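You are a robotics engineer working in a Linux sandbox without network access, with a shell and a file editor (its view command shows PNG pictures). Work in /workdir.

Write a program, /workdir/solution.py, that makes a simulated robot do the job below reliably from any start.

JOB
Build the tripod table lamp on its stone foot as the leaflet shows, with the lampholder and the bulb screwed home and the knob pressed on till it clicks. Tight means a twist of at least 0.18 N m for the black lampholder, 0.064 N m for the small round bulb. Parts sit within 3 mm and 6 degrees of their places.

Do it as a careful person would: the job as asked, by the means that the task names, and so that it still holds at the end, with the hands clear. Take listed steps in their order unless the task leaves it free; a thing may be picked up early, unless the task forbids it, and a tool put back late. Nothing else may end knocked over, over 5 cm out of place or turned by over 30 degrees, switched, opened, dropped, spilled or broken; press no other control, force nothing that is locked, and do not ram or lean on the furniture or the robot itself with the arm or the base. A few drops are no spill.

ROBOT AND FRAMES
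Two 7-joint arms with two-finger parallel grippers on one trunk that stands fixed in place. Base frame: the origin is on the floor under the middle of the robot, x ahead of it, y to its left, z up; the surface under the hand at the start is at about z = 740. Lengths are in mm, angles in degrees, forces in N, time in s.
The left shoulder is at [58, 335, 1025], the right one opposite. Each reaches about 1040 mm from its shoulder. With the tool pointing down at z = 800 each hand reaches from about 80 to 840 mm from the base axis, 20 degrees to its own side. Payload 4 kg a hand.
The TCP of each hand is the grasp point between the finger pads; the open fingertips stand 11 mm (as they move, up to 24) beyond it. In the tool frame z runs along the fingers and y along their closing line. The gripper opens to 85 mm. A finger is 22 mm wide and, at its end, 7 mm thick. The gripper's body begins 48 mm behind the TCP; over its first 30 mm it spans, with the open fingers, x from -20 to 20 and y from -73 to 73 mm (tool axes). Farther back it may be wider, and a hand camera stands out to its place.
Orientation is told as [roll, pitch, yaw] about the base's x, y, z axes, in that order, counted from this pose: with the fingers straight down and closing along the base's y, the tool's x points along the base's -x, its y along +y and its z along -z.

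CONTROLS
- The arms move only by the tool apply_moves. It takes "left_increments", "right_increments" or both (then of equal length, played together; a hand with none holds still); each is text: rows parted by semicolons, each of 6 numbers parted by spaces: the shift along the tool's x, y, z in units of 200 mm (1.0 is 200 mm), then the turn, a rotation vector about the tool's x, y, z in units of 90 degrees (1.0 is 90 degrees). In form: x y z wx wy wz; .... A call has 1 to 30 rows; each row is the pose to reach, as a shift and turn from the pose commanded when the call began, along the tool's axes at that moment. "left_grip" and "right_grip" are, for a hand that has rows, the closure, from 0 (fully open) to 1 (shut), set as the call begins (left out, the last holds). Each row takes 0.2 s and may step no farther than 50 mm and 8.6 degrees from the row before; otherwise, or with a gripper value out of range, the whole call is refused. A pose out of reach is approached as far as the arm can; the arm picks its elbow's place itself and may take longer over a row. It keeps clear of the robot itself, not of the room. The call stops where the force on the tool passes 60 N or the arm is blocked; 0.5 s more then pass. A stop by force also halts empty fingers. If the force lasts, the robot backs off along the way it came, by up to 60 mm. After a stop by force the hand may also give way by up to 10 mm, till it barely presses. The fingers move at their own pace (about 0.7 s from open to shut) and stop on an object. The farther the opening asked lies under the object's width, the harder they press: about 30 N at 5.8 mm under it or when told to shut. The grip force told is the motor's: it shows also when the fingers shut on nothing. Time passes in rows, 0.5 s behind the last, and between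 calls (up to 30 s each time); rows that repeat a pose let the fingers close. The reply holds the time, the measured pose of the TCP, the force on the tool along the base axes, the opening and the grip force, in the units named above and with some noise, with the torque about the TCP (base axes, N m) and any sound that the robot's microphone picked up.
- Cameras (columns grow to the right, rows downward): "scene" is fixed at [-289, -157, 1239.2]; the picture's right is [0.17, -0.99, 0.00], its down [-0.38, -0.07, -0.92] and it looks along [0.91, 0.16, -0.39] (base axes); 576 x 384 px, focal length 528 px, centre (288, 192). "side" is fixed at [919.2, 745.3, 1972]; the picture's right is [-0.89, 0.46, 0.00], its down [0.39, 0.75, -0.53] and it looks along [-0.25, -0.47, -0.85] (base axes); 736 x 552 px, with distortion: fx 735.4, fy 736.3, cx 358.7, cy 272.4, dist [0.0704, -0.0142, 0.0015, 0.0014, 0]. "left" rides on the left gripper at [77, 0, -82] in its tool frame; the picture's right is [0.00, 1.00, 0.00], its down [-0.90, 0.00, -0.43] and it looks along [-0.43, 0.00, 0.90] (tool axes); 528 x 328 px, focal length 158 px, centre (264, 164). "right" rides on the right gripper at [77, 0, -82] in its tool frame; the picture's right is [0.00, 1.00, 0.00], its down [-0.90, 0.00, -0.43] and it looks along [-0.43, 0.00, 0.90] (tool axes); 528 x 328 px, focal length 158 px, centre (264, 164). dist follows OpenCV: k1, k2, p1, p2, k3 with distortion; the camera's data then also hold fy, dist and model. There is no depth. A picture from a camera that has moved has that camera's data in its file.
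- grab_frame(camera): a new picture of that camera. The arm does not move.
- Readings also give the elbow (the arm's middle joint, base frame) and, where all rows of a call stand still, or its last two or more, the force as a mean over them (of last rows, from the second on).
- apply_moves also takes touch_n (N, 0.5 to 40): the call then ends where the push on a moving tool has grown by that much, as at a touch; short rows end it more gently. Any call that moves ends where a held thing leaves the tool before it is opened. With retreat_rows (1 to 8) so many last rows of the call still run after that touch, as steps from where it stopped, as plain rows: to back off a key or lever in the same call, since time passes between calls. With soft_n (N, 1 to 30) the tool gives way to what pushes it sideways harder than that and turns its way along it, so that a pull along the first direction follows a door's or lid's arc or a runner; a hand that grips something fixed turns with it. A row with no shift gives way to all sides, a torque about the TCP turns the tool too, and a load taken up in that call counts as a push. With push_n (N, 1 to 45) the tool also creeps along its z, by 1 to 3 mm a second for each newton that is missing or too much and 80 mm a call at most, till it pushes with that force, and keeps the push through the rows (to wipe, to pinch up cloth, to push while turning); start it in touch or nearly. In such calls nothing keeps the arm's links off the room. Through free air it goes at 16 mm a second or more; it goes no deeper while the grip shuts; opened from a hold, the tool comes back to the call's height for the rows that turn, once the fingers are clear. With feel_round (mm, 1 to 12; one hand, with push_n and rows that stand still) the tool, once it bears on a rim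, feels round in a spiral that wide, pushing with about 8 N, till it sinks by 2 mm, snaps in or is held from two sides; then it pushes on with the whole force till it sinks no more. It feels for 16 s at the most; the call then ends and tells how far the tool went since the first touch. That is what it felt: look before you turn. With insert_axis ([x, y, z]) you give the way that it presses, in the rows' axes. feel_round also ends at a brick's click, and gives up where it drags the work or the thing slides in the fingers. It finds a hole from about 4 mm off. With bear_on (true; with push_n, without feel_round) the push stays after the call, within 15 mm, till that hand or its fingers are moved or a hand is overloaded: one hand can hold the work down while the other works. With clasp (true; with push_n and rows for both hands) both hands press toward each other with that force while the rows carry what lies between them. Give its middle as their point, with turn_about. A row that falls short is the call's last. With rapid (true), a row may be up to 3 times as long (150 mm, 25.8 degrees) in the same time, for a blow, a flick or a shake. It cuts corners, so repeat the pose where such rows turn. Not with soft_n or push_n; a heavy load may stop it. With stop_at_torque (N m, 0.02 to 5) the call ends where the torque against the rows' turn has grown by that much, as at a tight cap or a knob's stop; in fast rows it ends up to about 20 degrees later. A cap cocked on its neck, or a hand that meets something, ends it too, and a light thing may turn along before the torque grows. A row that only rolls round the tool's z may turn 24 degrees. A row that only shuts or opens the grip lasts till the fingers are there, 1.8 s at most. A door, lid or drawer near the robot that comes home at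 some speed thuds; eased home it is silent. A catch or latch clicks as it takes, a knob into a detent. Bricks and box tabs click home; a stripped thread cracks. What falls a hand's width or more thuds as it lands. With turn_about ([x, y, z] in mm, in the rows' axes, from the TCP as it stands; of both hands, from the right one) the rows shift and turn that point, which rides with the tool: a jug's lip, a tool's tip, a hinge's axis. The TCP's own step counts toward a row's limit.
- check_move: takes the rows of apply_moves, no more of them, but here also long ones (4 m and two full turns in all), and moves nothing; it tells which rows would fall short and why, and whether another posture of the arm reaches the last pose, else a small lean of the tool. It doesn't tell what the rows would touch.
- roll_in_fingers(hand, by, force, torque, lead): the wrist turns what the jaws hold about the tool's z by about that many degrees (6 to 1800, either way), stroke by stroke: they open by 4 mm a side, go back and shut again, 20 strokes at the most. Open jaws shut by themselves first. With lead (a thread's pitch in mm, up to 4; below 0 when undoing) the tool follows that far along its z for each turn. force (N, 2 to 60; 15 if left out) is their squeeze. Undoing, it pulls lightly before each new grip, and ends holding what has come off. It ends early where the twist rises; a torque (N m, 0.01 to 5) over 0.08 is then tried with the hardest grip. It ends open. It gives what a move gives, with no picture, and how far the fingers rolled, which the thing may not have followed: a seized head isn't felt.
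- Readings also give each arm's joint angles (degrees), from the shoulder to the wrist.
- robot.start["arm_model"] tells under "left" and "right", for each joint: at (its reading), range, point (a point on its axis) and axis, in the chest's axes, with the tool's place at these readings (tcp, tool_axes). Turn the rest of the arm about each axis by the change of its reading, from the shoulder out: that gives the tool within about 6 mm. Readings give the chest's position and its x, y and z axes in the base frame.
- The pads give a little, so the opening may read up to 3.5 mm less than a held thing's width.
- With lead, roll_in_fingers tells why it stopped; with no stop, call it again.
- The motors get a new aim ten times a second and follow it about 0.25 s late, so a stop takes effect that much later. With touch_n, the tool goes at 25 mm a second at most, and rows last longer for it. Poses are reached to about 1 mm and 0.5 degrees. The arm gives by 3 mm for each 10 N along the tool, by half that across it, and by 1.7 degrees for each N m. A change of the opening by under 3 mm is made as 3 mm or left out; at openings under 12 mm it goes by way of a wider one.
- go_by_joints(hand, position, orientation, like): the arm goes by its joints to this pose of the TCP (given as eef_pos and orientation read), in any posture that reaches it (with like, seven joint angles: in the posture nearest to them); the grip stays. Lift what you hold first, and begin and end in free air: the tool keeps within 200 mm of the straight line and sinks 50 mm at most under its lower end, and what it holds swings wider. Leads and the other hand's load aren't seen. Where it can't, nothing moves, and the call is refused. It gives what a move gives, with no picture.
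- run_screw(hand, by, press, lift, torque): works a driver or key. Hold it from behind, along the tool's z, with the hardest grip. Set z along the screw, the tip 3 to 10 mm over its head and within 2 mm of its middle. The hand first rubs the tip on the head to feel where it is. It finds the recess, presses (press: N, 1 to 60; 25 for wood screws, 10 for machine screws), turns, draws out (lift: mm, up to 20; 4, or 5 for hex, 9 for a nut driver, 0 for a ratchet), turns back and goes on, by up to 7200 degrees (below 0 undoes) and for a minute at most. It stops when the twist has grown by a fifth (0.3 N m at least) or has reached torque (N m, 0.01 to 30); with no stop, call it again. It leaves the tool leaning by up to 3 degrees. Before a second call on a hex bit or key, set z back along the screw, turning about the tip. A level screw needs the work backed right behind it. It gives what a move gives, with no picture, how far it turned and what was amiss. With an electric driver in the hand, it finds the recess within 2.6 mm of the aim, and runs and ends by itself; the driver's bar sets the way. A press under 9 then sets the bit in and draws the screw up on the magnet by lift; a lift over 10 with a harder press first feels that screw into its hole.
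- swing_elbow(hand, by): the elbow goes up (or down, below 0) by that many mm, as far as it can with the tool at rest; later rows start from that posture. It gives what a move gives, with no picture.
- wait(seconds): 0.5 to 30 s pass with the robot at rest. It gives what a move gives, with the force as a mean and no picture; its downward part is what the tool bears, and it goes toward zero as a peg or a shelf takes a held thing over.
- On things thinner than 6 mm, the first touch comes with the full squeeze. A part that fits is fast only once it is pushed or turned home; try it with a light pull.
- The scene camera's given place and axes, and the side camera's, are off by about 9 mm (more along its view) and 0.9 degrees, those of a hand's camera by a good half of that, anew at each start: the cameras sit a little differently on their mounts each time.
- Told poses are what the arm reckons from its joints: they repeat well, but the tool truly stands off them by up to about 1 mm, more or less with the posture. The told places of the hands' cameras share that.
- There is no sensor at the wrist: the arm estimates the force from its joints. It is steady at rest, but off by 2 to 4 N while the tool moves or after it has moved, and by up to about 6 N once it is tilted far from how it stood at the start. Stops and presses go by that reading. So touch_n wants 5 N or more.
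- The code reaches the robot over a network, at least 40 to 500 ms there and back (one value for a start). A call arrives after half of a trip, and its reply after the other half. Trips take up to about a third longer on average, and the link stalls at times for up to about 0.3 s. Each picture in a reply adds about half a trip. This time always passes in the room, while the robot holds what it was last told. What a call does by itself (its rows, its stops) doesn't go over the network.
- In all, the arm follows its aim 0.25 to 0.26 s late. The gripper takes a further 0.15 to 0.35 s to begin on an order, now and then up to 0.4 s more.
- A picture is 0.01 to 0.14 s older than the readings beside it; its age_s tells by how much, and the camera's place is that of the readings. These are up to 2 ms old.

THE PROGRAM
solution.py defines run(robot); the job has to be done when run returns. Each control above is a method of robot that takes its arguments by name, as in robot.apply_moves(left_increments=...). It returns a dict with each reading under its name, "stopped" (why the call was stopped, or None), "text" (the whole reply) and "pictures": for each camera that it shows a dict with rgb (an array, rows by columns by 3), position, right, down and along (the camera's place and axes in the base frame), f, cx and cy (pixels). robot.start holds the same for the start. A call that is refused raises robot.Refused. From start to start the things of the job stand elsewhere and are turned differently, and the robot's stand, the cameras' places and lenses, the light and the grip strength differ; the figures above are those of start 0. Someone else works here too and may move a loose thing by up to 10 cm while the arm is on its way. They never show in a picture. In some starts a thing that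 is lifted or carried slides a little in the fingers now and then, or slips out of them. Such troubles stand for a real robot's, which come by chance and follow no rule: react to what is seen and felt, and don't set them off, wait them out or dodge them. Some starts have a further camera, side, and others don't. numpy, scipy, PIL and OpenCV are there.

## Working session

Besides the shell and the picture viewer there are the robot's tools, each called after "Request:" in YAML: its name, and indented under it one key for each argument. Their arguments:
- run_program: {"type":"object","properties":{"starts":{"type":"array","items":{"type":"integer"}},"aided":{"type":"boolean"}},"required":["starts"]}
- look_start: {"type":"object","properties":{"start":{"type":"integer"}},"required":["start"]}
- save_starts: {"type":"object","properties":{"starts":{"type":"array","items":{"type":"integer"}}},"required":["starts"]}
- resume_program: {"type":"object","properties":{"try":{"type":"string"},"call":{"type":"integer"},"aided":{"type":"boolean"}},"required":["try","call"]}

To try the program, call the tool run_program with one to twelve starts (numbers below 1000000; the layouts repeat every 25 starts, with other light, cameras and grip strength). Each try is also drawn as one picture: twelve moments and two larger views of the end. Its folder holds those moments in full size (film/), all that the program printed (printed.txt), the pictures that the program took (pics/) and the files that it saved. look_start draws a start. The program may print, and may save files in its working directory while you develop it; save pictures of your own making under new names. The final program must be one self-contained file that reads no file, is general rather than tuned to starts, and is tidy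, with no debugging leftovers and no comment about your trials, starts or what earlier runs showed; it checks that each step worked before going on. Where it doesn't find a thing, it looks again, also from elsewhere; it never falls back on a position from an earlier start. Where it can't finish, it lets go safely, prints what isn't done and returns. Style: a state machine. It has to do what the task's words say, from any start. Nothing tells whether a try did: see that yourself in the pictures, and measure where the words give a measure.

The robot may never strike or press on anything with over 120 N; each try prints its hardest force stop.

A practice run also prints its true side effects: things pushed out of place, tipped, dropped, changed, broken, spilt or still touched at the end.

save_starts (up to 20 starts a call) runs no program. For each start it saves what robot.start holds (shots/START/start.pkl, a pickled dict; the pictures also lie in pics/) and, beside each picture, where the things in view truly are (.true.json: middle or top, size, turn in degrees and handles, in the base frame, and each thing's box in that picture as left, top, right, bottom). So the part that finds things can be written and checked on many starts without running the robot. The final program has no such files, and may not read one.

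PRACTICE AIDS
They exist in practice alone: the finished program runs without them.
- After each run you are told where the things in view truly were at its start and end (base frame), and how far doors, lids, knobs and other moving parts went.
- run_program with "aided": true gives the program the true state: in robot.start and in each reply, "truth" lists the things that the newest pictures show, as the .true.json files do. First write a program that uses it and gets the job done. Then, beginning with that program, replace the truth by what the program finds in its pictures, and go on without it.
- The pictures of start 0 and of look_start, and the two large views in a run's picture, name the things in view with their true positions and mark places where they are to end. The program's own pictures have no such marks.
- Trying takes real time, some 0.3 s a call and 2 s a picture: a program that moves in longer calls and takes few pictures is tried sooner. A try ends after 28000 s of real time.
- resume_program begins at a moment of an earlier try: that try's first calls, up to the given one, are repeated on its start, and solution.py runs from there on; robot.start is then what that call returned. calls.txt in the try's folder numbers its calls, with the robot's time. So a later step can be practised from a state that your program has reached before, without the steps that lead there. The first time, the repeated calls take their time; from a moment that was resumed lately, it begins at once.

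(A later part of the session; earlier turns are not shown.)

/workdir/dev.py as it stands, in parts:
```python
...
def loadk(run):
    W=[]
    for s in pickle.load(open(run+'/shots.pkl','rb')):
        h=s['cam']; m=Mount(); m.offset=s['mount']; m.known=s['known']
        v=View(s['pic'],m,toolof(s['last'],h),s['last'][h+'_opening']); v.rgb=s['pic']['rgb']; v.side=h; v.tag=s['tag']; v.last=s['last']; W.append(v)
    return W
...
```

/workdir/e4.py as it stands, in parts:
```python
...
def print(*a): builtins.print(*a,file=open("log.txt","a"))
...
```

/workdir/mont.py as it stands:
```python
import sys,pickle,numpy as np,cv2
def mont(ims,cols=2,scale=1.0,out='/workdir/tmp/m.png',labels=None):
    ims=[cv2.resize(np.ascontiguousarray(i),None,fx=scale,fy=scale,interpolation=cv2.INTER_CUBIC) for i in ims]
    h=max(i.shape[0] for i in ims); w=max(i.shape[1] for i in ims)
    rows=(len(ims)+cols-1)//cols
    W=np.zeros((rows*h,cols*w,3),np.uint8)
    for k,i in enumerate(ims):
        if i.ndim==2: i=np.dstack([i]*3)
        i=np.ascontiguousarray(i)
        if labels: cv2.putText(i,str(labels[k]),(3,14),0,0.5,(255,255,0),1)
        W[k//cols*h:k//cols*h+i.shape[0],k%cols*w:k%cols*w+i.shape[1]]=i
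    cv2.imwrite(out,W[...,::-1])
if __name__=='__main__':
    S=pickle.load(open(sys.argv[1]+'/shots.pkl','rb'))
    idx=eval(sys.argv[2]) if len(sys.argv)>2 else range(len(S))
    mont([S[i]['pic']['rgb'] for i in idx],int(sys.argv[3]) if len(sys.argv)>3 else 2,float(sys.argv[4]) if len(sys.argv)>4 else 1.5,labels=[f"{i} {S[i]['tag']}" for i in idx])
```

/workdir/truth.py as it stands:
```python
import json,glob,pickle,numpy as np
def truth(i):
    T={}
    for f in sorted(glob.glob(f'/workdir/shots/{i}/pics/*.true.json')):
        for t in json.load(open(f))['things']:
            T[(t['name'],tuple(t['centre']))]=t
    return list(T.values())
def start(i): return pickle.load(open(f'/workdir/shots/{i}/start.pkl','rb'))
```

```bash
cd /workdir && cat src/f_hands.py
```

```text
# ---------------------------------------------------------------- parts and grips

TILTS = {25: 0, 15: 2, 35: 3, 0: 6, 45: 8, 55: 14, -15: 16}
ROUND = np.arange(0, 360, 15)
HOLDER_SEAT = 160.4
HOLDER_TOP = HOLDER_SEAT + 34


class Part:
    """How a part is held and where it goes.

    It is `width` wide in the fingers, whose lowest corner is `low` above its underside and which bear
    `bearing_at` above that. The levels are those of its underside above the table: it passes over the
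    lamp at `top`, meets its mate at `mouth`, comes to `rest`, and after screwing or pressing is at `seat`.
    """

    stands = True

    def __init__(self, width, low, bearing_at, top, mouth, rest, seat=None, spins=ROUND, tilts=TILTS, slack=16.0):
        self.width, self.low, self.bearing_at = width, low, bearing_at
        self.top, self.mouth, self.rest, self.seat = top, mouth, rest, seat or rest
        self.spins, self.tilts, self.wide = spins, tilts, min(FULL_OPENING, width + slack)

    def grips(self):
        """The ways to hold it, as (cost, the tool in the part's frame)."""
        for tilt, cost in self.tilts.items():
            side, t = (1 if tilt >= 0 else -1), np.radians(abs(tilt))
            ahead = (PAD_HALF - 0.1 * abs(tilt) - self.bearing_at * np.sin(t)) / np.cos(t)
            R = tool_axes(0, tilt)
            grip = Frame(np.array([-side * ahead, 0, self.low]) - R @ (-side * PAD_HALF, 0, finger_tip(self.width)), R)
            for half_turn in (0, 180)[:1 if self.spins is ROUND else 2]:
                yield cost, standing(0, 0, 0, half_turn) * grip

    def pinches(self, shape):
        """The lines on which the fingers can close however it lies, as (cost, width, the part's spin, a frame with y along the line)."""
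        for spin in self.spins:
            yield 0, self.width, spin, Frame((0, 0, self.low + self.bearing_at))
        if shape.height < 40:
            yield 4, shape.height, 0, Frame(shape.middle, turn((90, 0, 0)))

    def paths(self, scene):
        """The ways onto the foot, as frames of the part on the foot: from its seat up to where it comes in."""
        return [[standing(0, 0, z) for z in (self.seat, self.top + 14)]]

    def homes(self, scene):
        """The free slots that it fits into, as (tray, frame)."""
        return []


class Knob(Part):
    def paths(self, scene):
        return [[standing(SHAFT_OUT, 0, z) for z in (self.seat, self.top + 25)]]


class Pipe(Part):
    def pinches(self, shape):
        for (cost, width, spin, line), end in itertools.product(super().pinches(shape), (Frame(), shape.flip)):
            yield cost, width, spin, end * line


class Bulb(Part):
    def homes(self, scene):
        return [("board", BOARD_SLOTS["bulb"])]


class Leg(Part):
    stands = False

    def pinches(self, shape):
        yield 0, 12, 0, Frame((-41, 0, 109), turn((0, 0, 90)))
        for cost, x, z in ((0, -26, 84), (2, -31, 93), (4, -20.5, 58), (8, -10, 37)):
            yield cost, self.width, 0, Frame((x, 0, z))
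            yield cost, 11, 0, Frame((x, 0, z), turn((0, -27, 0)) @ turn((0, 0, 90)))

    def homes(self, scene):
        taken = [slot.p for slot in scene.slots("rack").values()]
        return [("rack", standing(20.45, slot.p[1], 0, yaw) * standing(-20.45, -slot.p[1], 0) * slot)
                for slot in RACK_SLOTS.values() for yaw in (0, 180) if all(norm(slot.p - other) > 10 for other in taken)]

    def grips(self):
        for lean, cost in ((15, 0), (7, 1), (25, 1), (0, 3), (35, 5), (-10, 8), (-20, 12)):
            for x, z, extra in ((-26, 84, 0), (-31, 93, 2), (-35, 103, 5)):
                for azimuth, tilt, blind in ((0, -lean, 0), (180, lean, 14 if 0 < lean < 20 else 3)):
                    R = tool_axes(azimuth, tilt)
                    yield cost + extra + blind, Frame(np.array([x, 0, z]) - R[:, 2] * (finger_tip(self.width) - 11), R)

    def paths(self, scene):
        taken = [slot.yaw for name, slot in scene.slots("foot").items() if name in RACK_SLOTS]
        return [[standing(0, 0, 0, angle) * standing(SOCKET_OUT + x, 0, z) for x, z in ((0, self.seat), (0, self.top + 10), (16, self.top + 22))]
                for angle in SOCKET_ANGLES if all(abs(wrap(angle - other)) > 30 for other in taken)]


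LEG = Leg(10, 0, 0, FOOT_TOP, FOOT_TOP, FOOT_TOP - SOCKET_DEPTH, spins=(0,), slack=10)
FOOT = Part(8, 135, 12, 0, 0, 0, slack=22)
PARTS = {
    "knob": Knob(22, 4, 7, SHAFT_TOP, SHAFT_TOP, 24.5, 23, tilts={15: 0, 25: 2, 35: 6}),
    "leg 1": LEG,
    "leg 2": LEG,
    "leg 3": LEG,
    "collar": Part(41, 2.5, 8, ROD_TOP, ROD_TOP - 12, 109.6),
    "bead": Part(26, 2.5, 6, ROD_TOP, ROD_TOP, 125.6),
    "sleeve": Part(15, 3, 8, ROD_TOP, ROD_TOP, 141.5),
    "cup": Part(62, 2, 6, ROD_TOP, ROD_TOP, 157.5),
    "holder": Part(26, 17, 9, ROD_TOP, ROD_TOP, 166.2, HOLDER_SEAT, tilts={0: 0}),
    "cover": Pipe(33, 15, 10, HOLDER_TOP, HOLDER_TOP, HOLDER_SEAT),
    "bulb": Bulb(39, 36, 11, HOLDER_TOP, HOLDER_TOP, 186.3, 177, tilts={0: 0}),
    "tube": Pipe(56, 66, 14, 244, ROD_TOP, HOLDER_SEAT, slack=22),
    "shade": Part(62, 83, 10, 253, 169.5, 162, spins=(0, 120, 240), slack=18),
}
THREADS = {"holder": (1.25, 0.34), "bulb": (2.8, 0.125)}  # lead in mm, tightening torque in N m


def levelled(frame, pivot=(0, 0, 0)):
    """The nearest pose with a level closing line that leaves this point of the tool where it is."""
    pose = Pose(frame.p, bearing(frame.R[:, 1]) + 90, np.degrees(np.arctan2(frame.R[2, 0], -frame.R[2, 2])))
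    return pose.shifted(frame.out(pivot) - pose.out(pivot))


def merit(arm, frames, opening, cloud, beat=-1e3):
    """How good a row of tool poses is for this arm, or None if it won't do or can't beat a given merit."""
    poses = [levelled(frame) for frame in frames]
    ease = min(arm.ease(pose) for pose in poses)
    worth = -14 * np.exp(-max(ease, 0) / 18) - abs(arm.twist(poses[0])) / 60
    if ease < 0 or worth < beat:
        return None
    room = clearance(poses[0], opening, cloud)
    for a, b in zip(poses, poses[1:]):
        steps = int(norm(b.p - a.p) / 14) + 1
        for i in range(steps):
            if room < 0.5:
                return None
            room = min(room, clearance(a.shifted((b.p - a.p) * (i + 1) / steps), opening, cloud))
    return None if room < 0.5 else worth - 20 * np.exp(-room / 3)


def best_path(arm, paths, grip, opening, cloud):
    """Of these paths of a part, the best for the arm that holds it with this grip: (merit, path), or None."""
    best = None
    for path in sorted(paths, key=lambda path: abs(arm.twist(levelled(path[0] * grip)))):
        worth = merit(arm, [frame * grip for frame in path], opening, cloud, best[0] if best else -1e3)
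        if worth is not None and (not best or worth > best[0]):
            best = (worth, path)
    return best


# Who takes a part: with which grip, bearing `width` apart and opening to `wide`, and the part spun by how much.
# Its path is told in the frame of a base (the foot or a tray), or with no base ends on the table.
Plan = collections.namedtuple("Plan", "worth hand grip width wide spin base path")


def plan_put(scene, name, hand, grip):
    """The best way onto the foot for a part held with this grip, or None."""
    part, foot = PARTS[name], scene["foot"].frame
    paths = [[foot * spun(frame, spin) for frame in path] for path in part.paths(scene) for spin in part.spins]
    best = best_path(hand, paths, grip, part.wide, scene.cloud([name]))
    return best and Plan(best[0], hand, grip, part.width, part.wide, 0, "foot", [foot.inverse() * frame for frame in best[1]])


def stands_ready(scene, name):
    return name in scene.riders or PARTS[name].stands and scene[name].frame.lean < 5


def plan_part(scene, name, hands):
    """The best way to take a part and put it on the foot, or None."""
    thing, part, cloud = scene[name], PARTS[name], scene.cloud([name])
    lifts = [[spun(thing.frame, spin).shifted(UP * z) for z in (0, 35)] for spin in part.spins]
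    best = None
    for (cost, grip), hand in itertools.product(sorted(part.grips(), key=lambda way: way[0]), hands * stands_ready(scene, name)):
        cost += 0 if hand.mount.fitted else 3
        take = (not best or -cost - 1 > best.worth) and best_path(hand, lifts, grip, part.wide, cloud)
        put = take and (not best or take[0] - cost - 0.5 > best.worth) and plan_put(scene, name, hand, grip)
        if put and (not best or take[0] + put.worth - cost > best.worth):
            best = put._replace(worth=take[0] + put.worth - cost, spin=take[1][0].yaw - thing.frame.yaw)
    return best


STEEPEST = (-42, 67)
OFF_LEVEL = 22.0


def slope(frame):
    """How far a tool's closing line is off level."""
    return float(np.degrees(np.arcsin(min(1.0, abs(frame.R[2, 1])))))


def workable(frame, off_level):
    return slope(frame) < off_level and STEEPEST[0] < levelled(frame).tilt < STEEPEST[1]


def drawn_up(grip, width, shape, frame, margin):
    """The grip drawn up till the fingertips are this much above the lowest point of the part, which lies at this frame."""
    tips = (frame * grip).out([(x, 0, finger_tip(width)) for x in (-PAD_HALF, PAD_HALF)])
    lift = max(0.0, frame.out(shape.cloud)[:, 2].min() + margin - tips[:, 2].min())
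    return grip * Frame((frame * grip).R[2] * (lift, 0, lift))


def free_spots(scene, name, hand):
    """A few places on the table, clear of the other things and of where the part is now, and handy for this arm."""
    places = area(scene["foot"].frame.p, 450, 15, TABLE_Z)
    gaps, inside = cKDTree(scene.cloud()[:, :2]).query(places[:, :2])[0], -scene.ground.distance(places + UP * 200)
    awkward = np.abs(np.linalg.norm(places - hand.shoulder, axis=1) - 600) + np.maximum(0, -places[:, 1] * hand.outward)
    size = np.linalg.norm(WHOLE[name.split()[0]].cloud - WHOLE[name.split()[0]].middle, axis=1).max()
    worths, spots = np.minimum(gaps, 100) + np.minimum(inside, 60) - awkward / 4, []
    for k in np.argsort(-worths):
        if gaps[k] > min(size, 76) + 8 and inside[k] > 0 and len(spots) < 4 and all(norm(places[k] - spot) > 70 for spot in spots):
            spots.append(places[k])
    return spots


def berths(scene, name, hand, axes):
    """Where a part can be put down, as (cost, base, paths): ready for use and at no cost, or lying, or turned as it is."""
    kind, part, spots = name.split()[0], PARTS[name], free_spots(scene, name, hand)
    for tray, slot in () if part.stands else part.homes(scene):
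        mouth = scene[tray].frame.out(slot.out(UP * 7))
        yield 0, tray, [[standing(*mouth[:2], TABLE_Z + z, (scene[tray].frame * slot).yaw) for z in (slot.p[2], 36, 50)]]
    rests = [(30 * bool(frame.lean), frame) for _, frame in RESTS[kind][not part.stands:] if frame.lean < 179]
    for cost, rest in rests + [(0, WHOLE[kind].flip)] * (kind in EITHER_WAY_UP) + [(45, WHOLE[kind].laid(axes))]:
        yield cost, None, [[standing(*spot, yaw).shifted(UP * z) * rest for z in (0, 40)] for spot in spots for yaw in range(0, 360, 20)]


class Prospects:
    """The merit of the step that would follow if a part were put down here or there; where there is none, chance picks the place."""

    def __init__(self, scene, name, hands):
        self.scene, self.name, self.hands, self.known = scene, name, hands, {}
        self.shape, self.random = WHOLE[name.split()[0]], np.random.default_rng(int(100 * norm(scene[name].frame.p)))

    def key(self, frame):
        return tuple(np.round(frame.out([(0, 0, 0), (0, 0, 50), self.shape.middle]), -1).ravel())

    def at_most(self, frame):
        return self.known.get(self.key(frame), 0.0)

    def worth(self, base, frame):
        if self.key(frame) not in self.known:
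            scene, name = self.scene.copy(), self.name
            scene.place(name, frame * self.shape.flip if name in EITHER_WAY_UP and frame.lean > 135 else frame, self.shape)
            if base:
                scene.seat(name, base, scene[base].frame.inverse() * frame)
            plan = plan_part(scene, name, self.hands) if stands_ready(scene, name) else plan_rest(scene, name, self.hands, True)
            self.known[self.key(frame)] = plan.worth if plan else -50.0 if stands_ready(scene, name) else self.random.uniform(-150, -90)
        return self.known[self.key(frame)]


def plan_down(scene, take, name, ways, prospects=None, beat=-1e3, fixed=False):
    """Adds the best of these berths to the plan for taking a part, or gives None. Unless fixed, the grip is drawn up to suit."""
    shape, cloud, best = WHOLE[name.split()[0]], scene.cloud([name]), None
    for cost, base, paths in ways:
        if paths and take.worth - cost > beat and workable(paths[0][0] * take.grip, 3 if base else 9):
            grip = take.grip if fixed else drawn_up(take.grip, take.width, shape, paths[0][0], -3)
            so_far, origin = take.worth - cost - norm(grip.p - take.grip.p) / 2, scene[base].frame if base else Frame()
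            for path in paths:
                needed = beat + 0.5 - so_far - (prospects.at_most(path[0]) if prospects else 0)
                worth = merit(take.hand, [frame * grip for frame in path], take.wide, cloud, needed) if needed < 0 else None
                if worth is not None and worth > needed:
                    worth += so_far + (prospects.worth(base, path[0]) if prospects else 0)
                    if worth > beat:
                        beat, best = worth, take._replace(worth=worth, grip=grip, base=base, path=[origin.inverse() * frame for frame in path])
    return best


def pickups(thing, part):
    """The grips on a part as it lies, as (cost, width, spin, grip); the cheapest first."""
    grips = []
    for cost, width, spin, line in part.pinches(thing.shape):
        frame = spun(thing.frame, spin)
        for angle, side in itertools.product(range(5, 360, 10), (0, 180)) if slope(frame * line) < OFF_LEVEL else ():
            deep = line * Frame(R=turn((0, angle, 0))) * standing(0, 0, 9 - finger_tip(width), side)
            if workable(frame * deep, OFF_LEVEL):
                grip = drawn_up(deep, width, thing.shape, frame, 2)
                awkward = norm(grip.p - deep.p) / 2 + slope(frame * grip) / 2 + abs(levelled(frame * grip).tilt - 10) / 15
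                grips.append((cost + awkward, width, spin, grip))
    return sorted(grips, key=lambda way: way[0])


def plan_rest(scene, name, hands, last=False):
    """The best way to take a part as it lies and put it down better, or None. With last, it has to be ready for use then."""
    thing, cloud, best = scene[name], scene.cloud([name]), None
    grips, prospects = pickups(thing, PARTS[name]), None if last else Prospects(scene, name, hands)
    ways = {(hand, spin): list(berths(scene, name, hand, spun(thing.frame, spin).R)) for hand in hands for spin in {way[2] for way in grips}}
    for final, (cost, width, spin, grip), hand in itertools.product((True, False)[:2 - last], grips, hands):
        frame, cost, beat = spun(thing.frame, spin), cost + (0 if hand.mount.fitted else 3), best.worth if best else -1e3
        useful = [(price, base, paths) for price, base, paths in ways[hand, spin]
                  if paths and final == (not price) and -price - cost > beat and workable(paths[0][0] * grip, 9)]
        take = merit(hand, [frame.shifted(UP * z) * grip for z in (0, 35)], width + 9, cloud, beat + cost) if useful else None
        if take is not None and clearance(frame * grip, width + 4, thing.cloud) > 0:
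            best = plan_down(scene, Plan(take - cost, hand, grip, width, width + 9, spin, None, None), name, useful, prospects, beat) or best
    return best


def plan_shift(scene, site, hands):
    """The best way to carry the foot by its rod to a site, or None."""
    foot, cloud = scene["foot"].frame, scene.cloud(["foot"])
    swing = wrap(site.yaw - foot.yaw)
    way = [spun(foot, swing * share).shifted((site.p - foot.p) * share + UP * 30) for share in np.linspace(0, 1, int(abs(swing) / 30) + 2)]
    paths = [[spun(frame, spin) for frame in (foot, *way, site)] for spin in ROUND]
    ways = [(best_path(hand, paths, grip, FOOT.wide, cloud), cost, hand, grip) for cost, grip in FOOT.grips() for hand in hands]
    plans = [Plan(way[0] - cost, hand, grip, FOOT.width, FOOT.wide, way[1][0].yaw - foot.yaw, None, way[1])
             for way, cost, hand, grip in ways if way]
    return max(plans, key=lambda plan: plan.worth, default=None)


def rehearse(scene, site, hands, names, beat):
    """The merit of the hardest of these steps with the foot at this site, or None if it does not beat the one given."""
    scene, worst = scene.copy(), 0.0
    scene.place("foot", site)
    for name, for_good in [(name, False) for name in names if name == "bulb"] + [(name, True) for name in names]:
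        plan = plan_part(scene, name, hands)
        if not plan or plan.worth <= beat:
            return None
        worst = min(worst, plan.worth)
        if for_good:
            scene.seat(name, "foot", plan.path[0])
    return worst


FOOT_ROOM = 82.0
SITE_SHIFTS, SITE_WAYS = (15, 30, 45, 60, 80, 100, 120, 145, 170), np.array([0, 25, -25, 50, -50, 80, -80])
SITE_SPINS = (0, 25, -25, 55, -55, 90, -90, 120, -120, 150, -150)


def sites(scene, hands):
    """Where the foot can be put, as (cost, frame): toward the robot, on the table, and with a free straight way there."""
    foot = scene.group("foot")
    start, cloud = foot.frame.p, scene.cloud(foot.members)
    yield 0.0, foot.frame
    if not plan_shift(scene, foot.frame, hands):
        return
    low = cloud[cloud[:, 2] < TABLE_Z + 130, :2]
    middle = bearing(np.mean([hand.shoulder for hand in hands], axis=0) - start)
    for shift in [0 * UP] + [heading(way) * length for length in SITE_SHIFTS for way in middle + SITE_WAYS]:
        gaps = [np.linalg.norm(low - place[:2], axis=1).min() for place in between(start, start + shift, 12, 0)]
        if min(gaps) > min(FOOT_ROOM, gaps[0] - 1) and scene.ground.distance(start + shift) < max(-60, scene.ground.distance(start) + 1):
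            for spin in SITE_SPINS[:None if foot.members & set(RACK_SLOTS) else 5]:
                if spin or shift.any():
                    yield 3 + norm(shift) / 9 + abs(spin) / 10, spun(foot.frame, spin).shifted(shift)


def choose_site(scene, hands, names, good_enough):
    """Where to do these steps: where the foot stands if that is good enough, else as near to it as will do; or None."""
    best = (-70.0, None)
    for cost, site in sorted(sites(scene, hands), key=lambda entry: entry[0]):
        if best[0] + cost > good_enough:
            break
        worst = rehearse(scene, site, hands, names, best[0] + cost + 0.5)
        if worst is not None and (not cost or plan_shift(scene, site, hands)):
            best = (worst - cost, site)
            log("site", cost, site.p - scene["foot"].frame.p, wrap(site.yaw - scene["foot"].frame.yaw), worst, len(names))  #dbg
    return best[1]


GENTLY = {"step": 3.5, "touch_n": 10}
PARKING_Z = 1140.0
PLAIN_POSTURE = (-50, 20, 0, 80, 0, 80, 0)


def thinned(start, poses, step, turn_step):
    """Leaves out the poses that rows of this length can skip."""
    kept, last = [], start
    for pose, following in zip(poses, poses[1:]):
        if norm(following.p - last.p) > step or np.hypot(following.azimuth - last.azimuth, following.tilt - last.tilt) > turn_step:
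            kept.append(pose)
            last = pose
    return kept + poses[-1:]


class Hand(Arm):
    """An arm with its camera and what it holds. The hold is the load's frame in the tool's."""

    def __init__(self, robot, side):
        super().__init__(robot, side)
        self.mount = Mount()
        self.load = self.hold = self.imprint = None
        self.held_at, self.slid = 0.0, False

    @property
    def skin(self):
        points = hand_skin(self.opening)
        return np.vstack([points, self.hold.out(self.load.shape.cloud)]) if self.load else points

    @property
    def carried(self):
        """Where the load is, by the arm's readings."""
        return self.tool * self.hold

    @property
    def level(self):
        return self.carried.p[2] - TABLE_Z

    def look(self):
        self.rest()
        self.mind_load()
        self.trim()
        picture = self.robot.grab_frame(camera=self.side)["pictures"][self.side]
        keep(self, picture)  #dbg
        return View(picture, self.mount, self.tool, self.opening, self.load and self.load.at(self.carried))

    def pose_for(self, frame):
        """The tool pose that puts the load at this frame."""
        return self.near(levelled(frame * self.hold.inverse(), self.hold.p))

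    def near(self, pose):
        return Pose(pose.p, self.aim.azimuth + wrap(pose.azimuth - self.aim.azimuth), pose.tilt)

    def parked(self):
        return self.from_polar((50 * self.outward, 430, PARKING_Z, 0, 0))

    def straighten(self):
        """Goes up and, by its joints, to its parking place with the elbow on top; tells whether it did."""
        self.follow([self.within_reach(self.aim.at_height(z)) for z in np.arange(PARKING_Z, self.aim.p[2], -25)[::-1]], step=30)
        return self.tool.p[2] > PARKING_Z - 135 and self.go_by_joints(self.parked(), PLAIN_POSTURE)

    @property
    def wound_up(self):
        return abs(self.read("joint angles")[0]) > 100 or abs(self.read("joint angles")[2]) > 90

    def aloft(self, pose):
        """The pose raised till the hand and its load are above all the loose things."""
        return pose.shifted(UP * max(0.0, TRAVEL_FLOOR - pose.out(self.skin)[:, 2].min()))

    def follow(self, waypoints, **options):
        stopped = super().follow(waypoints, **options)
        self.mind_load()
        return stopped

    @property
    def emptied(self):
        return self.opening < self.held_at - 4

    def mind_load(self):
        if self.load and self.emptied:
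            raise Trouble("the %s has slipped out of the fingers" % self.load.name)

    def move(self, *waypoints, **options):
        self.sweep([self.near(pose) for pose in waypoints], **options)

    def sweep(self, waypoints, **options):
        stopped = self.follow(waypoints, **options)
        if stopped:
            raise Trouble("the %s hand was stopped: %s" % (self.side, stopped))

    def lower(self, pose, force=7.0, step=1.5):
        """Goes toward a pose till it touches something; tells whether it did."""
        return bool(self.follow([self.near(pose)], step=step, touch_n=force))

    def rise(self, by, step=10.0):
        """Goes straight up, as far as the arm reaches."""
        top = next((up for up in np.arange(by, 0, -3.0) if self.ease(self.aim.shifted(UP * up)) > -3), 0.0)
        self.move(self.aim.shifted(UP * top), step=step)

    def grasp(self, thing, grip, width):
        self.set_opening(0)
        self.rest()
        if not width - 3.5 < self.opening < width + 2:
            raise Trouble("the fingers are %.1f mm apart on the %s" % (self.opening, thing.name))
        off = self.tool.inverse() * thing.frame * grip
        self.load, self.hold, self.imprint = thing, Frame(off.p * (1, 0, 1), turn(turn_of(off.R) * (0, 1, 0))) * grip.inverse(), None
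        self.held_at, self.slid = self.opening, False
        log("grasp", thing.name, "op", self.opening, "off", off.p, turn_of(off.R))  #dbg

    def release(self, opening):
        self.load = None
        self.set_opening(opening)

    def track(self, view, others=(), touch=None):
        """Takes account of any slide of the load in the fingers; tells how far that has moved its underside."""
        self.imprint = self.imprint or Imprint(view, view.loads[0])
        if view.hidden(self.carried.out(self.imprint.points), others).mean() > 0.35:
            log("track hidden")  #dbg
            return 0.0
        slide, margin = self.imprint.slide(view, self.hold, touch)
        before, end_on = self.hold, self.load.kind == "leg" and self.hold.p[0] < 10
        if end_on and margin > 5:
            log("track end on", slide.p[::2], turn_of(slide.R)[1], margin)  #dbg
            raise Misfit("the %s has slid in the fingers" % self.load.name)
        if not end_on and margin > (3 if self.slid or touch else 5):
            self.hold, self.slid = slide * self.hold, True
        log("track", self.load.name, slide.p[::2], "turn %.1f" % turn_of(slide.R)[1], "under", view.tool.R @ ((slide * before).p - before.p), "margin %.1f" % margin, "SLID" if before is not self.hold else "")  #dbg
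        return norm(self.hold.p - before.p)
```

```bash
cd /workdir && cat lg.sh tr.sh; grep -n "bulb" runs/040_start243/printed.txt | head -5; awk '/===== bulb/{f=1} f' runs/040_start243/printed.txt | cut -c1-170 | head -150
```

```text
#!/bin/bash
sed 's/the force on the tool changed by as much as was asked; the commanded pose now lies on the row.s line, as far along as the tool got/TOUCH/; s/ J \[.*//; s/  */ /g; s/\[ /[/g; s/ \]/]/g' runs/$1/log.txt | grep -v "${2:-zzzz}" | cut -c1-${3:-200}
#!/bin/bash
# tr.sh RUN from to
awk -v a=$2 -v b=$3 '/^[0-9]+ /{n=$1} n>=a && n<=b' runs/$1/trace.txt | grep -v " wait \|grab_frame" | tr '\n' '~' | sed 's/~ *=>/ =>/g; s/~ *!!/ !!/g' | tr '~' '\n' | sed 's/apply_moves//; s/_increments//; s/ T\[[^]]*\]//; s/  */ /g; s/\[ /[/g; s/ \]/]/g; s/the force on the tool changed by as much as was asked; the commanded pose now lies on the row.s line, as far along as the tool got/TOUCH/' | cut -c1-${4:-280}
```

```bash
cd /workdir && ls runs/040_start243 | head -30; ./lg.sh 040_start243 zzzz 190 | awk '/===== bulb/{f=1} f' | grep -v offset | head -70
```

```text
calls.txt
ck_044_recover_knob.pkl
ck_088_site_knob.pkl
ck_1018_choose_bulb.pkl
ck_1043_insert_bulb.pkl
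ck_1048_fasten_bulb.pkl
ck_1055_choose_tube.pkl
ck_1079_insert_tube.pkl
ck_1112_fasten_tube.pkl
ck_1117_choose_shade.pkl
ck_1140_insert_shade.pkl
ck_1145_fasten_shade.pkl
ck_123_site_knob.pkl
ck_150_choose_knob.pkl
ck_150_site_knob.pkl
ck_180_insert_knob.pkl
ck_185_fasten_knob.pkl
ck_195_choose_leg1.pkl
ck_220_insert_leg1.pkl
ck_226_fasten_leg1.pkl
ck_232_choose_leg2.pkl
ck_257_insert_leg2.pkl
ck_263_fasten_leg2.pkl
ck_269_choose_leg3.pkl
ck_295_insert_leg3.pkl
ck_301_fasten_leg3.pkl
ck_307_choose_collar.pkl
ck_335_insert_collar.pkl
ck_341_fasten_collar.pkl
ck_346_choose_bead.pkl
[891|89] ===== bulb left 0.00 0.00 -2.64
[901|90] confirm board [0.35 0.26 0.] 0.19 0.99 78
[901|90] confirm bulb [0.13 -0.06 0.] 1.00 32
[907|91] confirm board [-0.23 -0.08 0.] -0.12 1.00 72
[907|91] confirm bulb [0.03 0.02 0.] 1.00 32
[910|91] grasp bulb op 39.20 off [0.23 -0.1 0.43] [0. 0. -0.06]
[912|92] track bulb [0. 0.] turn 0.1 under [0.07 -0.08 0.] margin 0.1 
[917|93] confirm foot [0.17 1.03 0.] 0.01 0.72 192
[919|94] track bulb [-0.33 0.82] turn -2.6 under [-2.59 1.53 -0.77] margin 1.8 
[919|94] confirm foot [0.05 0.08 0.] 0.19 0.84 233
[926|94] try bulb level 193.0 off [-0.12 -0.13] F [0.2 -1.9 1.6]
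[928|95] track bulb [0.05 0.45] turn -2.8 under [-2.45 1.45 -0.39] margin 1.1 
[937|95] try bulb level 192.7 off [-0.12 -0.31] F [-1.6 -1.8 0.7]
[939|96] track bulb [1.17 -0.28] turn -4.2 under [-2.67 1.58 0.41] margin 2.2 
[949|96] try bulb level 192.7 off [0.86 -0.63] F [-0.6 -3.6 -0.7]
[951|97] track bulb [-1.83 -0.18] turn 9.8 under [7.05 -4.16 1.1] margin 2.7 
[957|97] try bulb level 192.9 off [-0.54 -0.66] F [-0.2 -1.4 1.1]
[959|98] track bulb [0.65 0.17] turn -4.1 under [-3.06 1.8 -0.05] margin 0.3 
[965|98] try bulb level 193.0 off [-0.14 0.74] F [0.3 -3.9 0.4]
[967|99] track bulb [0.55 0.45] turn -5.1 under [-4.02 2.37 -0.25] margin 1.6 
[973|99] try bulb level 192.8 off [-0.2 -1.1] F [0.2 -2.1 0.8]
[976|100] track bulb [0.75 0.35] turn -5.2 under [-3.94 2.32 -0.15] margin 2.0 
[982|100] try bulb level 192.9 off [0.9 0.4] F [-0.1 -1.7 0.8]
[985|101] track bulb [0.45 0.65] turn -5.1 under [-4.11 2.42 -0.46] margin 2.6 
[990|101] try bulb level 193.0 off [-1.9 -0.2] F [1.3 -0.8 1.1]
[992|102] track bulb [-0.18 -0.45] turn -1.6 under [-1.61 0.95 0.46] margin 1.7 
[992|102] TROUBLE the bulb does not go in
[996|103] confirm foot [0.12 -0.36 0.] -0.17 0.74 191
[998|104] track bulb [-0.38 1.27] turn -4.6 under [-4.38 2.58 -1.1] margin 1.2 
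[999|104] confirm foot [-0.12 0.15 0.] 0.21 0.87 232
[1005|104] try bulb level 192.7 off [-0.13 -0.07] F [-1.1 -0.7 1.3]
[1007|105] track bulb [0.22 0.27] turn -2.6 under [-2.12 1.25 -0.22] margin 0.8 
[1012|105] try bulb level 192.9 off [-0.82 0.28] F [-0.7 -0.9 0.9]
[1015|106] track bulb [1.48 -0.75] turn -3.4 under [-1.71 1.01 0.84] margin 1.2 
[1023|106] try bulb level 192.6 off [1.34 -0.93] F [-1.5 -2.5 -0.5]
[1026|107] track bulb [-1.6 -0.18] turn 8.8 under [6.37 -3.75 0.96] margin 3.5 SLID
[1031|107] try bulb level 193.0 off [-0.16 0.06] F [2.1 -2.8 2.5]
[1033|108] track bulb [-0.83 0.72] turn -1.1 under [-1.74 1.02 -0.56] margin 1.2 
[1038|108] try bulb level 193.3 off [-0.76 0.66] F [0.4 -1. -0.1]
[1041|109] track bulb [-0.93 0.75] turn 0.1 under [-0.8 0.47 -0.61] margin 0.6 
[1046|109] try bulb level 192.7 off [0.74 -0.85] F [-1. -1.6 0.3]
[1048|110] track bulb [-0.85 -0.55] turn 5.1 under [3.86 -2.27 0.81] margin 1.6 
[1056|110] try bulb level 193.1 off [-0.18 -1.05] F [0.1 -0.6 0.1]
[1059|111] track bulb [-0.9 1.17] turn -2.3 under [-2.91 1.71 -0.95] margin 0.7 
[1064|111] try bulb level 193.2 off [-0.17 1.02] F [0.8 -1.7 -0.5]
[1066|112] track bulb [-0.85 0.75] turn -1.7 under [-2.32 1.36 -0.54] margin 0.8 
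[1071|112] try bulb level 193.1 off [-0.17 -0.88] F [0.6 -1.3 1.1]
[1073|113] track bulb [-0.23 0.45] turn -3.3 under [-3.19 1.87 -0.23] margin 1.0 
[1078|113] try bulb level 192.9 off [0.83 1.22] F [0.6 -1.9 1.5]
[1080|114] track bulb [-0.4 0.9] turn -3.7 under [-3.66 2.14 -0.62] margin 2.2 
[1086|114] try bulb level 192.9 off [-1.15 0.61] F [-1. -0.2 0.6]
[1088|115] track bulb [-0.55 0.83] turn -2.1 under [-2.42 1.42 -0.65] margin 1.1 
[1093|115] try bulb level 193.1 off [1.85 -0.99] F [0.4 0.5 0.2]
[1095|116] track bulb [-1.17 0.27] turn 3.3 under [1.84 -1.08 -0.07] margin 1.1 
[1101|116] try bulb level 193.1 off [-1.95 -0.29] F [-0.8 -1.4 1.2]
[1103|117] track bulb [-0.83 1.] turn -1.6 under [-2.26 1.32 -0.81] margin 1.6 
[1103|117] TROUBLE the bulb does not go in
[1108|118] confirm foot [0.18 -0.34 0.] -0.17 0.79 193
[1111|119] track bulb [-0.07 0.25] turn -1.9 under [-0.02 -2.04 -0.16] margin 0.7 
[1111|119] confirm foot [-0.09 0.09 0.] -0.13 0.80 271
[1116|119] try bulb level 192.7 off [0.04 0.34] F [1.8 -1.3 -0.5]
[1118|120] track bulb [-0.15 0.55] turn -3.6 under [-0.03 -3.91 -0.32] margin 0.6 
[1123|120] try bulb level 193.2 off [-0.46 -1.26] F [1.7 -0.9 1.5]
[1125|121] track bulb [-0.33 -0.28] turn 1.4 under [0.01 1.15 0.31] margin 0.6 
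[1130|121] try bulb level 192.5 off [0.14 1.54] F [0.2 -0.9 2.]
[1132|122] track bulb [-0.4 -0.93] turn 4.0 under [0.03 3.81 1.03] margin 1.5 
[1138|122] try bulb level 192.8 off [1.14 -0.46] F [-0.8 -3.3 1.1]
[1140|123] track bulb [0.1 -0.07] turn -2.3 under [-0.02 -2.23 0.16] margin 0.8 
[1145|123] try bulb level 193.0 off [-0.56 0.34] F [0.1 -2.3 0.9]
[1148|124] track bulb [-0.28 0.] turn -0.2 under [-0. -0.45 0.05] margin 0.0 
```

```bash
cd /workdir && ./lg.sh 040_start243 zzzz 190 | awk '/===== bulb/{f=1} f' | grep -v "offset\|track bulb\|try bulb" | head -90
```

```text
[891|89] ===== bulb left 0.00 0.00 -2.64
[901|90] confirm board [0.35 0.26 0.] 0.19 0.99 78
[901|90] confirm bulb [0.13 -0.06 0.] 1.00 32
[907|91] confirm board [-0.23 -0.08 0.] -0.12 1.00 72
[907|91] confirm bulb [0.03 0.02 0.] 1.00 32
[910|91] grasp bulb op 39.20 off [0.23 -0.1 0.43] [0. 0. -0.06]
[917|93] confirm foot [0.17 1.03 0.] 0.01 0.72 192
[919|94] confirm foot [0.05 0.08 0.] 0.19 0.84 233
[992|102] TROUBLE the bulb does not go in
[996|103] confirm foot [0.12 -0.36 0.] -0.17 0.74 191
[999|104] confirm foot [-0.12 0.15 0.] 0.21 0.87 232
[1103|117] TROUBLE the bulb does not go in
[1108|118] confirm foot [0.18 -0.34 0.] -0.17 0.79 193
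[1111|119] confirm foot [-0.09 0.09 0.] -0.13 0.80 271
[1257|137] TROUBLE the bulb does not go in
[1259|137] retrieve bulb to None [595.95 204.06 740.] lean 0 pick None put -8.82 width 39 worth -2.76
[1308|142] examine bulb 1.95 [593.83 206.2 755.7] lean 74.0 axis [0.92 -0.28 0.28]
[1309|142] ends [127.74 -40.47]
[1309|142] ===== bulb left 65.00 0.00 -9.76
[1309|142] retrieve bulb to None [535.95 159.06 740.] lean 0 pick -9.00 put 65.00 width 39 worth -9.76
[1315|143] confirm bulb [0.17 1.21 0.] -1.74 0.82 45
[1321|144] confirm bulb [-0.37 -0.74 0.] 1.14 0.66 40
[1323|144] grasp bulb op 38.90 off [-0.27 -0.46 -1.03] [0.08 0. -0.15]
[1375|150] examine bulb 2.01 [526.68 187.42 755.7] lean 74.0 axis [0.61 0.74 0.28]
[1375|150] ends [128.13 -49.18]
[1376|150] ===== bulb left 65.00 0.00 -8.08
[1376|150] retrieve bulb to None [610.95 204.06 740.] lean 0 pick -9.00 put 65.00 width 39 worth -8.08
[1381|151] confirm bulb [-0.2 0.32 0.] -0.26 1.00 45
[1387|152] confirm bulb [-0.15 -0.14 0.] -0.37 0.69 40
[1389|152] grasp bulb op 38.30 off [0.1 -0.05 -0.58] [-0.03 0.1 -0.2]
[1440|158] examine bulb 1.64 [607.49 203.97 773.] lean 0.0 axis [0. 0. 1.]
[1440|158] ends [100.86 -72.85]
[1440|158] ===== bulb left 0.00 0.00 -1.60
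[1446|159] confirm bulb [-0.06 -0.44 0.] -0.00 1.00 32
[1451|160] confirm bulb [-0. 0.2 0.] 0.00 0.50 37
[1453|160] grasp bulb op 38.30 off [0.06 -0.67 -0.67] [-0. 0.1 -0.1]
[1459|162] confirm foot [0.1 0.4 0.] 0.39 0.72 191
[1461|163] confirm foot [-0.16 -0.07 0.] -0.02 0.80 236
[1535|163] rolled 720.00 None [626.3 83.5 976.9]
[1584|163] rolled 1071.00 the twist at the wrist rose to the torque asked for [626.6 83.6 974.6]
[1586|164] confirm foot [0.71 -0.27 0.] 0.05 0.85 220
[1586|164] check bulb [0.08 -0.1 0.01] [0.32 0.27 0.] 0.76 32
[1586|164] ===== tube left 25.00 0.00 -0.75
[1589|165] confirm tube [-0.79 0.37 0.] 0.00 0.98 111
[1593|166] confirm tube [-0.07 0.1 0.] 0.00 0.90 111
[1596|166] grasp tube op 55.60 off [-0.01 -0.28 0.01] [-0.17 0.1 -0.27]
[1598|167] track tube [0. 0.] turn 0.0 under [0. 0. 0.] margin 0.0 
[1605|168] confirm foot [-0. 0.04 0.] 0.59 0.86 205
[1608|169] track tube [-0.28 0.37] turn 0.0 under [-0.08 0.05 -0.46] margin 0.1 
[1608|169] confirm foot [0.12 -0. 0.] -0.09 0.91 70
[1619|169] try tube level 170.1 off [0.16 0.08] F [1.3 -1.2 -0.1]
[1622|170] track tube [-0.33 0.72] turn 1.9 under [2.59 -1.48 -0.7] margin 0.3 
[1627|170] try tube level 170.2 off [-1.18 -0.22] F [-0.1 -2.1 1.4]
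[1630|171] track tube [-0.33 1.12] turn 0.6 under [1. -0.57 -1.14] margin 0.4 
[1637|171] try tube level 170.2 off [0.49 -0.34] F [0.3 -2.5 0.4]
[1640|172] track tube [-0.13 0.35] turn 2.0 under [2.71 -1.54 -0.27] margin 0.2 
[1646|172] try tube level 170.3 off [-0.31 -0.84] F [0.1 -1.5 2.]
[1649|173] track tube [-0.33 0.72] turn 0.8 under [1.12 -0.64 -0.77] margin 0.4 
[1657|173] try tube level 160.2 off [0.49 1.] F [0.2 -2.6 1.5]
[1660|174] confirm foot [0.01 0.66 0.] -1.19 0.82 191
[1660|174] check tube [-0.29 -0.32 -0.55] [-0.3 0.12 0.] 0.87 91
[1660|174] ===== shade left 25.00 180.00 -1.18
[1663|175] confirm shade [0.19 2.29 0.] 0.32 1.00 179
[1667|176] confirm shade [0.06 0.08 0.] 0.12 1.00 144
[1670|176] grasp shade op 61.90 off [-0.07 -0.14 -0.22] [0.08 0. -0.18]
[1672|177] track shade [0. 0.] turn 0.0 under [0. 0. 0.] margin 0.0 
[1678|178] confirm foot [0.16 -0.11 0.] 2.33 0.92 116
[1681|179] track shade [-1.45 -0.38] turn 0.6 under [-0.3 0.16 -0.24] margin 8.3 SLID
[1681|179] confirm foot [-0.01 -0.07 0.] -0.89 0.80 42
[1693|179] try shade level 161.3 off [0.5 0.17] F [1.3 -1.9 1.8]
[1696|180] confirm foot [0.66 0.38 0.] 2.31 0.60 284
[1696|180] check shade [-0.3 0.5 -0.58] [0.3 0.23 0.04] 0.88 147
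[1699|180] END []
```

```bash
cd /workdir && cat g5.py; ls runs/040_start243 | grep -v ck_ | head -20; python3 g5.py runs/040_start243 "[92,94,95,97,102,107,119,136]" "(194,110,334,260)" 3
```

```text
from dev import *
W=loadk(sys.argv[1]); idx=eval(sys.argv[2]); 
box=eval(sys.argv[3]) if len(sys.argv)>3 else (164,110,364,310)
sc=float(sys.argv[4]) if len(sys.argv)>4 else 2.3
mont([W[i].rgb[box[1]:box[3],box[0]:box[2]] for i in idx],int(1900/((box[2]-box[0])*sc)),sc,labels=['%d %s'%(i,W[i].tag) for i in idx])
calls.txt
film
film.png
log.txt
looks.pkl
pics
printed.txt
shots.pkl
solution.py
trace.txt
```

View /workdir/tmp/m.png

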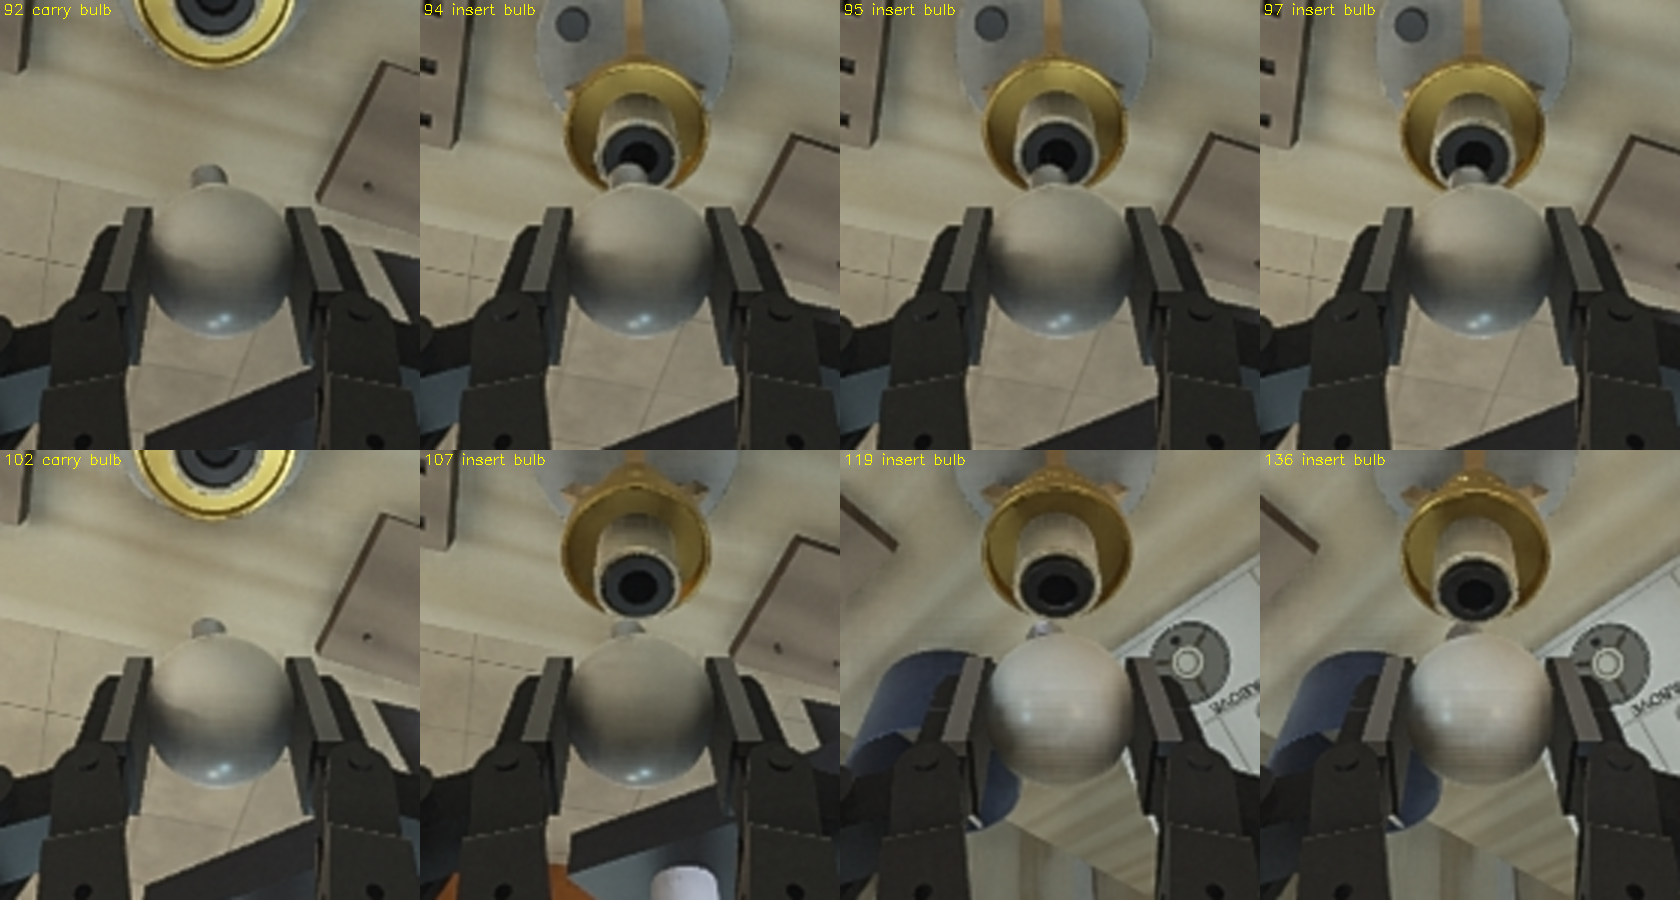

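```bash
cd /workdir && ./tr.sh 040_start243 895 915 260; cat > q23.py <<'E'
from dev import *
import glob
ims=[];labs=[]
for r in sorted(glob.glob('runs/040_*')+glob.glob('runs/037_*')):
    try: W=loadk(r)
    except Exception as e: print(r,e); continue
    idx=[i for i,w in enumerate(W) if w.tag=='carry bulb']
    if idx:
        i=idx[0]
        ims.append(W[i].rgb[150:240,219:309]); labs.append('%s %d'%(r[-3:],i))
mont(ims,6,3.4,labels=labs)
E
python3 q23.py
```

```text
895 {'touch_n': 10, 'left': '10 rows -> [-8.78 0. 32.75 0. 0. 0.]'} => t1630.2 p[543.7, 216.4, 813.5] o[0.3, 14.9, 166.2] F[0.1, -1.8, 0.6] op85.1 J[6 35 -10 111 16 20 -14]
898 {'left': '10 rows -> [36.09 -0. -134.7 0. 0. 0.]'} => t1634.0 p[543.7, 216.4, 953.4] o[0.3, 15.0, 166.3] F[0.5, -1.6, -1.7] op85.1 J[0 22 -17 100 9 44 -7]
899 {'left': '6 rows -> [51.81 -0.18 13.88 5.89 -14.22 -44.74]'} => t1635.8 p[595.7, 203.7, 954.0] o[-0.2, -0.2, -148.6] F[-0.9, 0.1, -0.9] op85.1 J[10 37 -6 71 4 72 -47]
900 {'touch_n': 10, 'left': '30 rows -> [0. 0. 105. 0. 0. 0.]'} => t1642.3 p[596.6, 203.6, 848.4] o[-0.1, -0.2, -148.8] F[1.5, -1.0, 0.5] op85.1 J[10 44 -5 80 4 57 -47]
901 {'touch_n': 10, 'left': '5 rows -> [0. 0. 16.75 0. 0. 0.]'} => t1643.9 p[596.1, 204.2, 830.6] o[-0.2, -0.3, -148.8] F[1.4, -1.0, -0.1] op85.1 J[10 45 -5 81 4 55 -47]
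904 {'left': '9 rows -> [0. 0. -119.07 0. 0. 0.]'} => t1647.5 p[595.7, 204.2, 950.4] o[0.0, -0.1, -148.9] F[0.3, -1.7, -3.0] op85.1 J[10 37 -5 72 3 71 -46]
905 {'left': '12 rows -> [0.09 -0.25 0. -0. -0. -90.]'} => t1650.5 p[595.6, 203.9, 950.7] o[0.0, -0.2, -58.8] F[-0.1, -1.2, -1.1] op85.1 J[22 37 16 72 -10 72 -127]
906 {'touch_n': 10, 'left': '30 rows -> [0. 0. 105. 0. 0. 0.]'} => t1657.1 p[596.0, 204.0, 845.5] o[0.0, -0.2, -58.9] F[1.7, -2.2, 2.6] op85.1 J[22 44 15 81 -13 57 -124]
907 {'touch_n': 10, 'left': '5 rows -> [0. 0. 14.27 0. 0. 0.]'} => t1658.7 p[595.4, 203.9, 831.2] o[0.0, -0.2, -58.9] F[0.1, -1.8, 1.3] op85.1 J[22 45 15 82 -13 55 -124]
910 {'left': '1 rows -> [0. 0. 0. 0. 0. 0.]', 'left_grip': 0.43529411764705883} => t1665.6 p[595.7, 203.9, 831.6] o[0.0, -0.2, -58.9] F[0.0, -1.7, 1.2] op48.1 J[22 45 15 82 -13 55 -124]
911 {'left': '9 rows -> [0. 0. -130.39 0. 0. 0.]'} => t1668.1 p[596.0, 204.0, 961.9] o[0.0, -0.2, -58.9] F[0.2, -0.8, -1.7] op48.1 J[22 37 17 71 -11 74 -126]
912 {'left': '18 rows -> [-8.64 9.95 0. 10.85 -4.14 137.88]'} => t1672.4 p[609.4, 203.0, 961.5] o[0.1, -9.0, 163.0] F[0.0, -2.9, -0.2] op48.1 J[7 47 -15 53 10 90 -2]
915 {'touch_n': 10, 'left': '30 rows -> [15.46 0.7 100.97 0.24 0. 1.54]'} => t1680.3 p[608.3, 201.1, 859.4] o[0.1, -9.1, 161.6] F[0.6, -1.8, 1.3] op48.1 J[7 52 -14 63 11 76 -2]
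```

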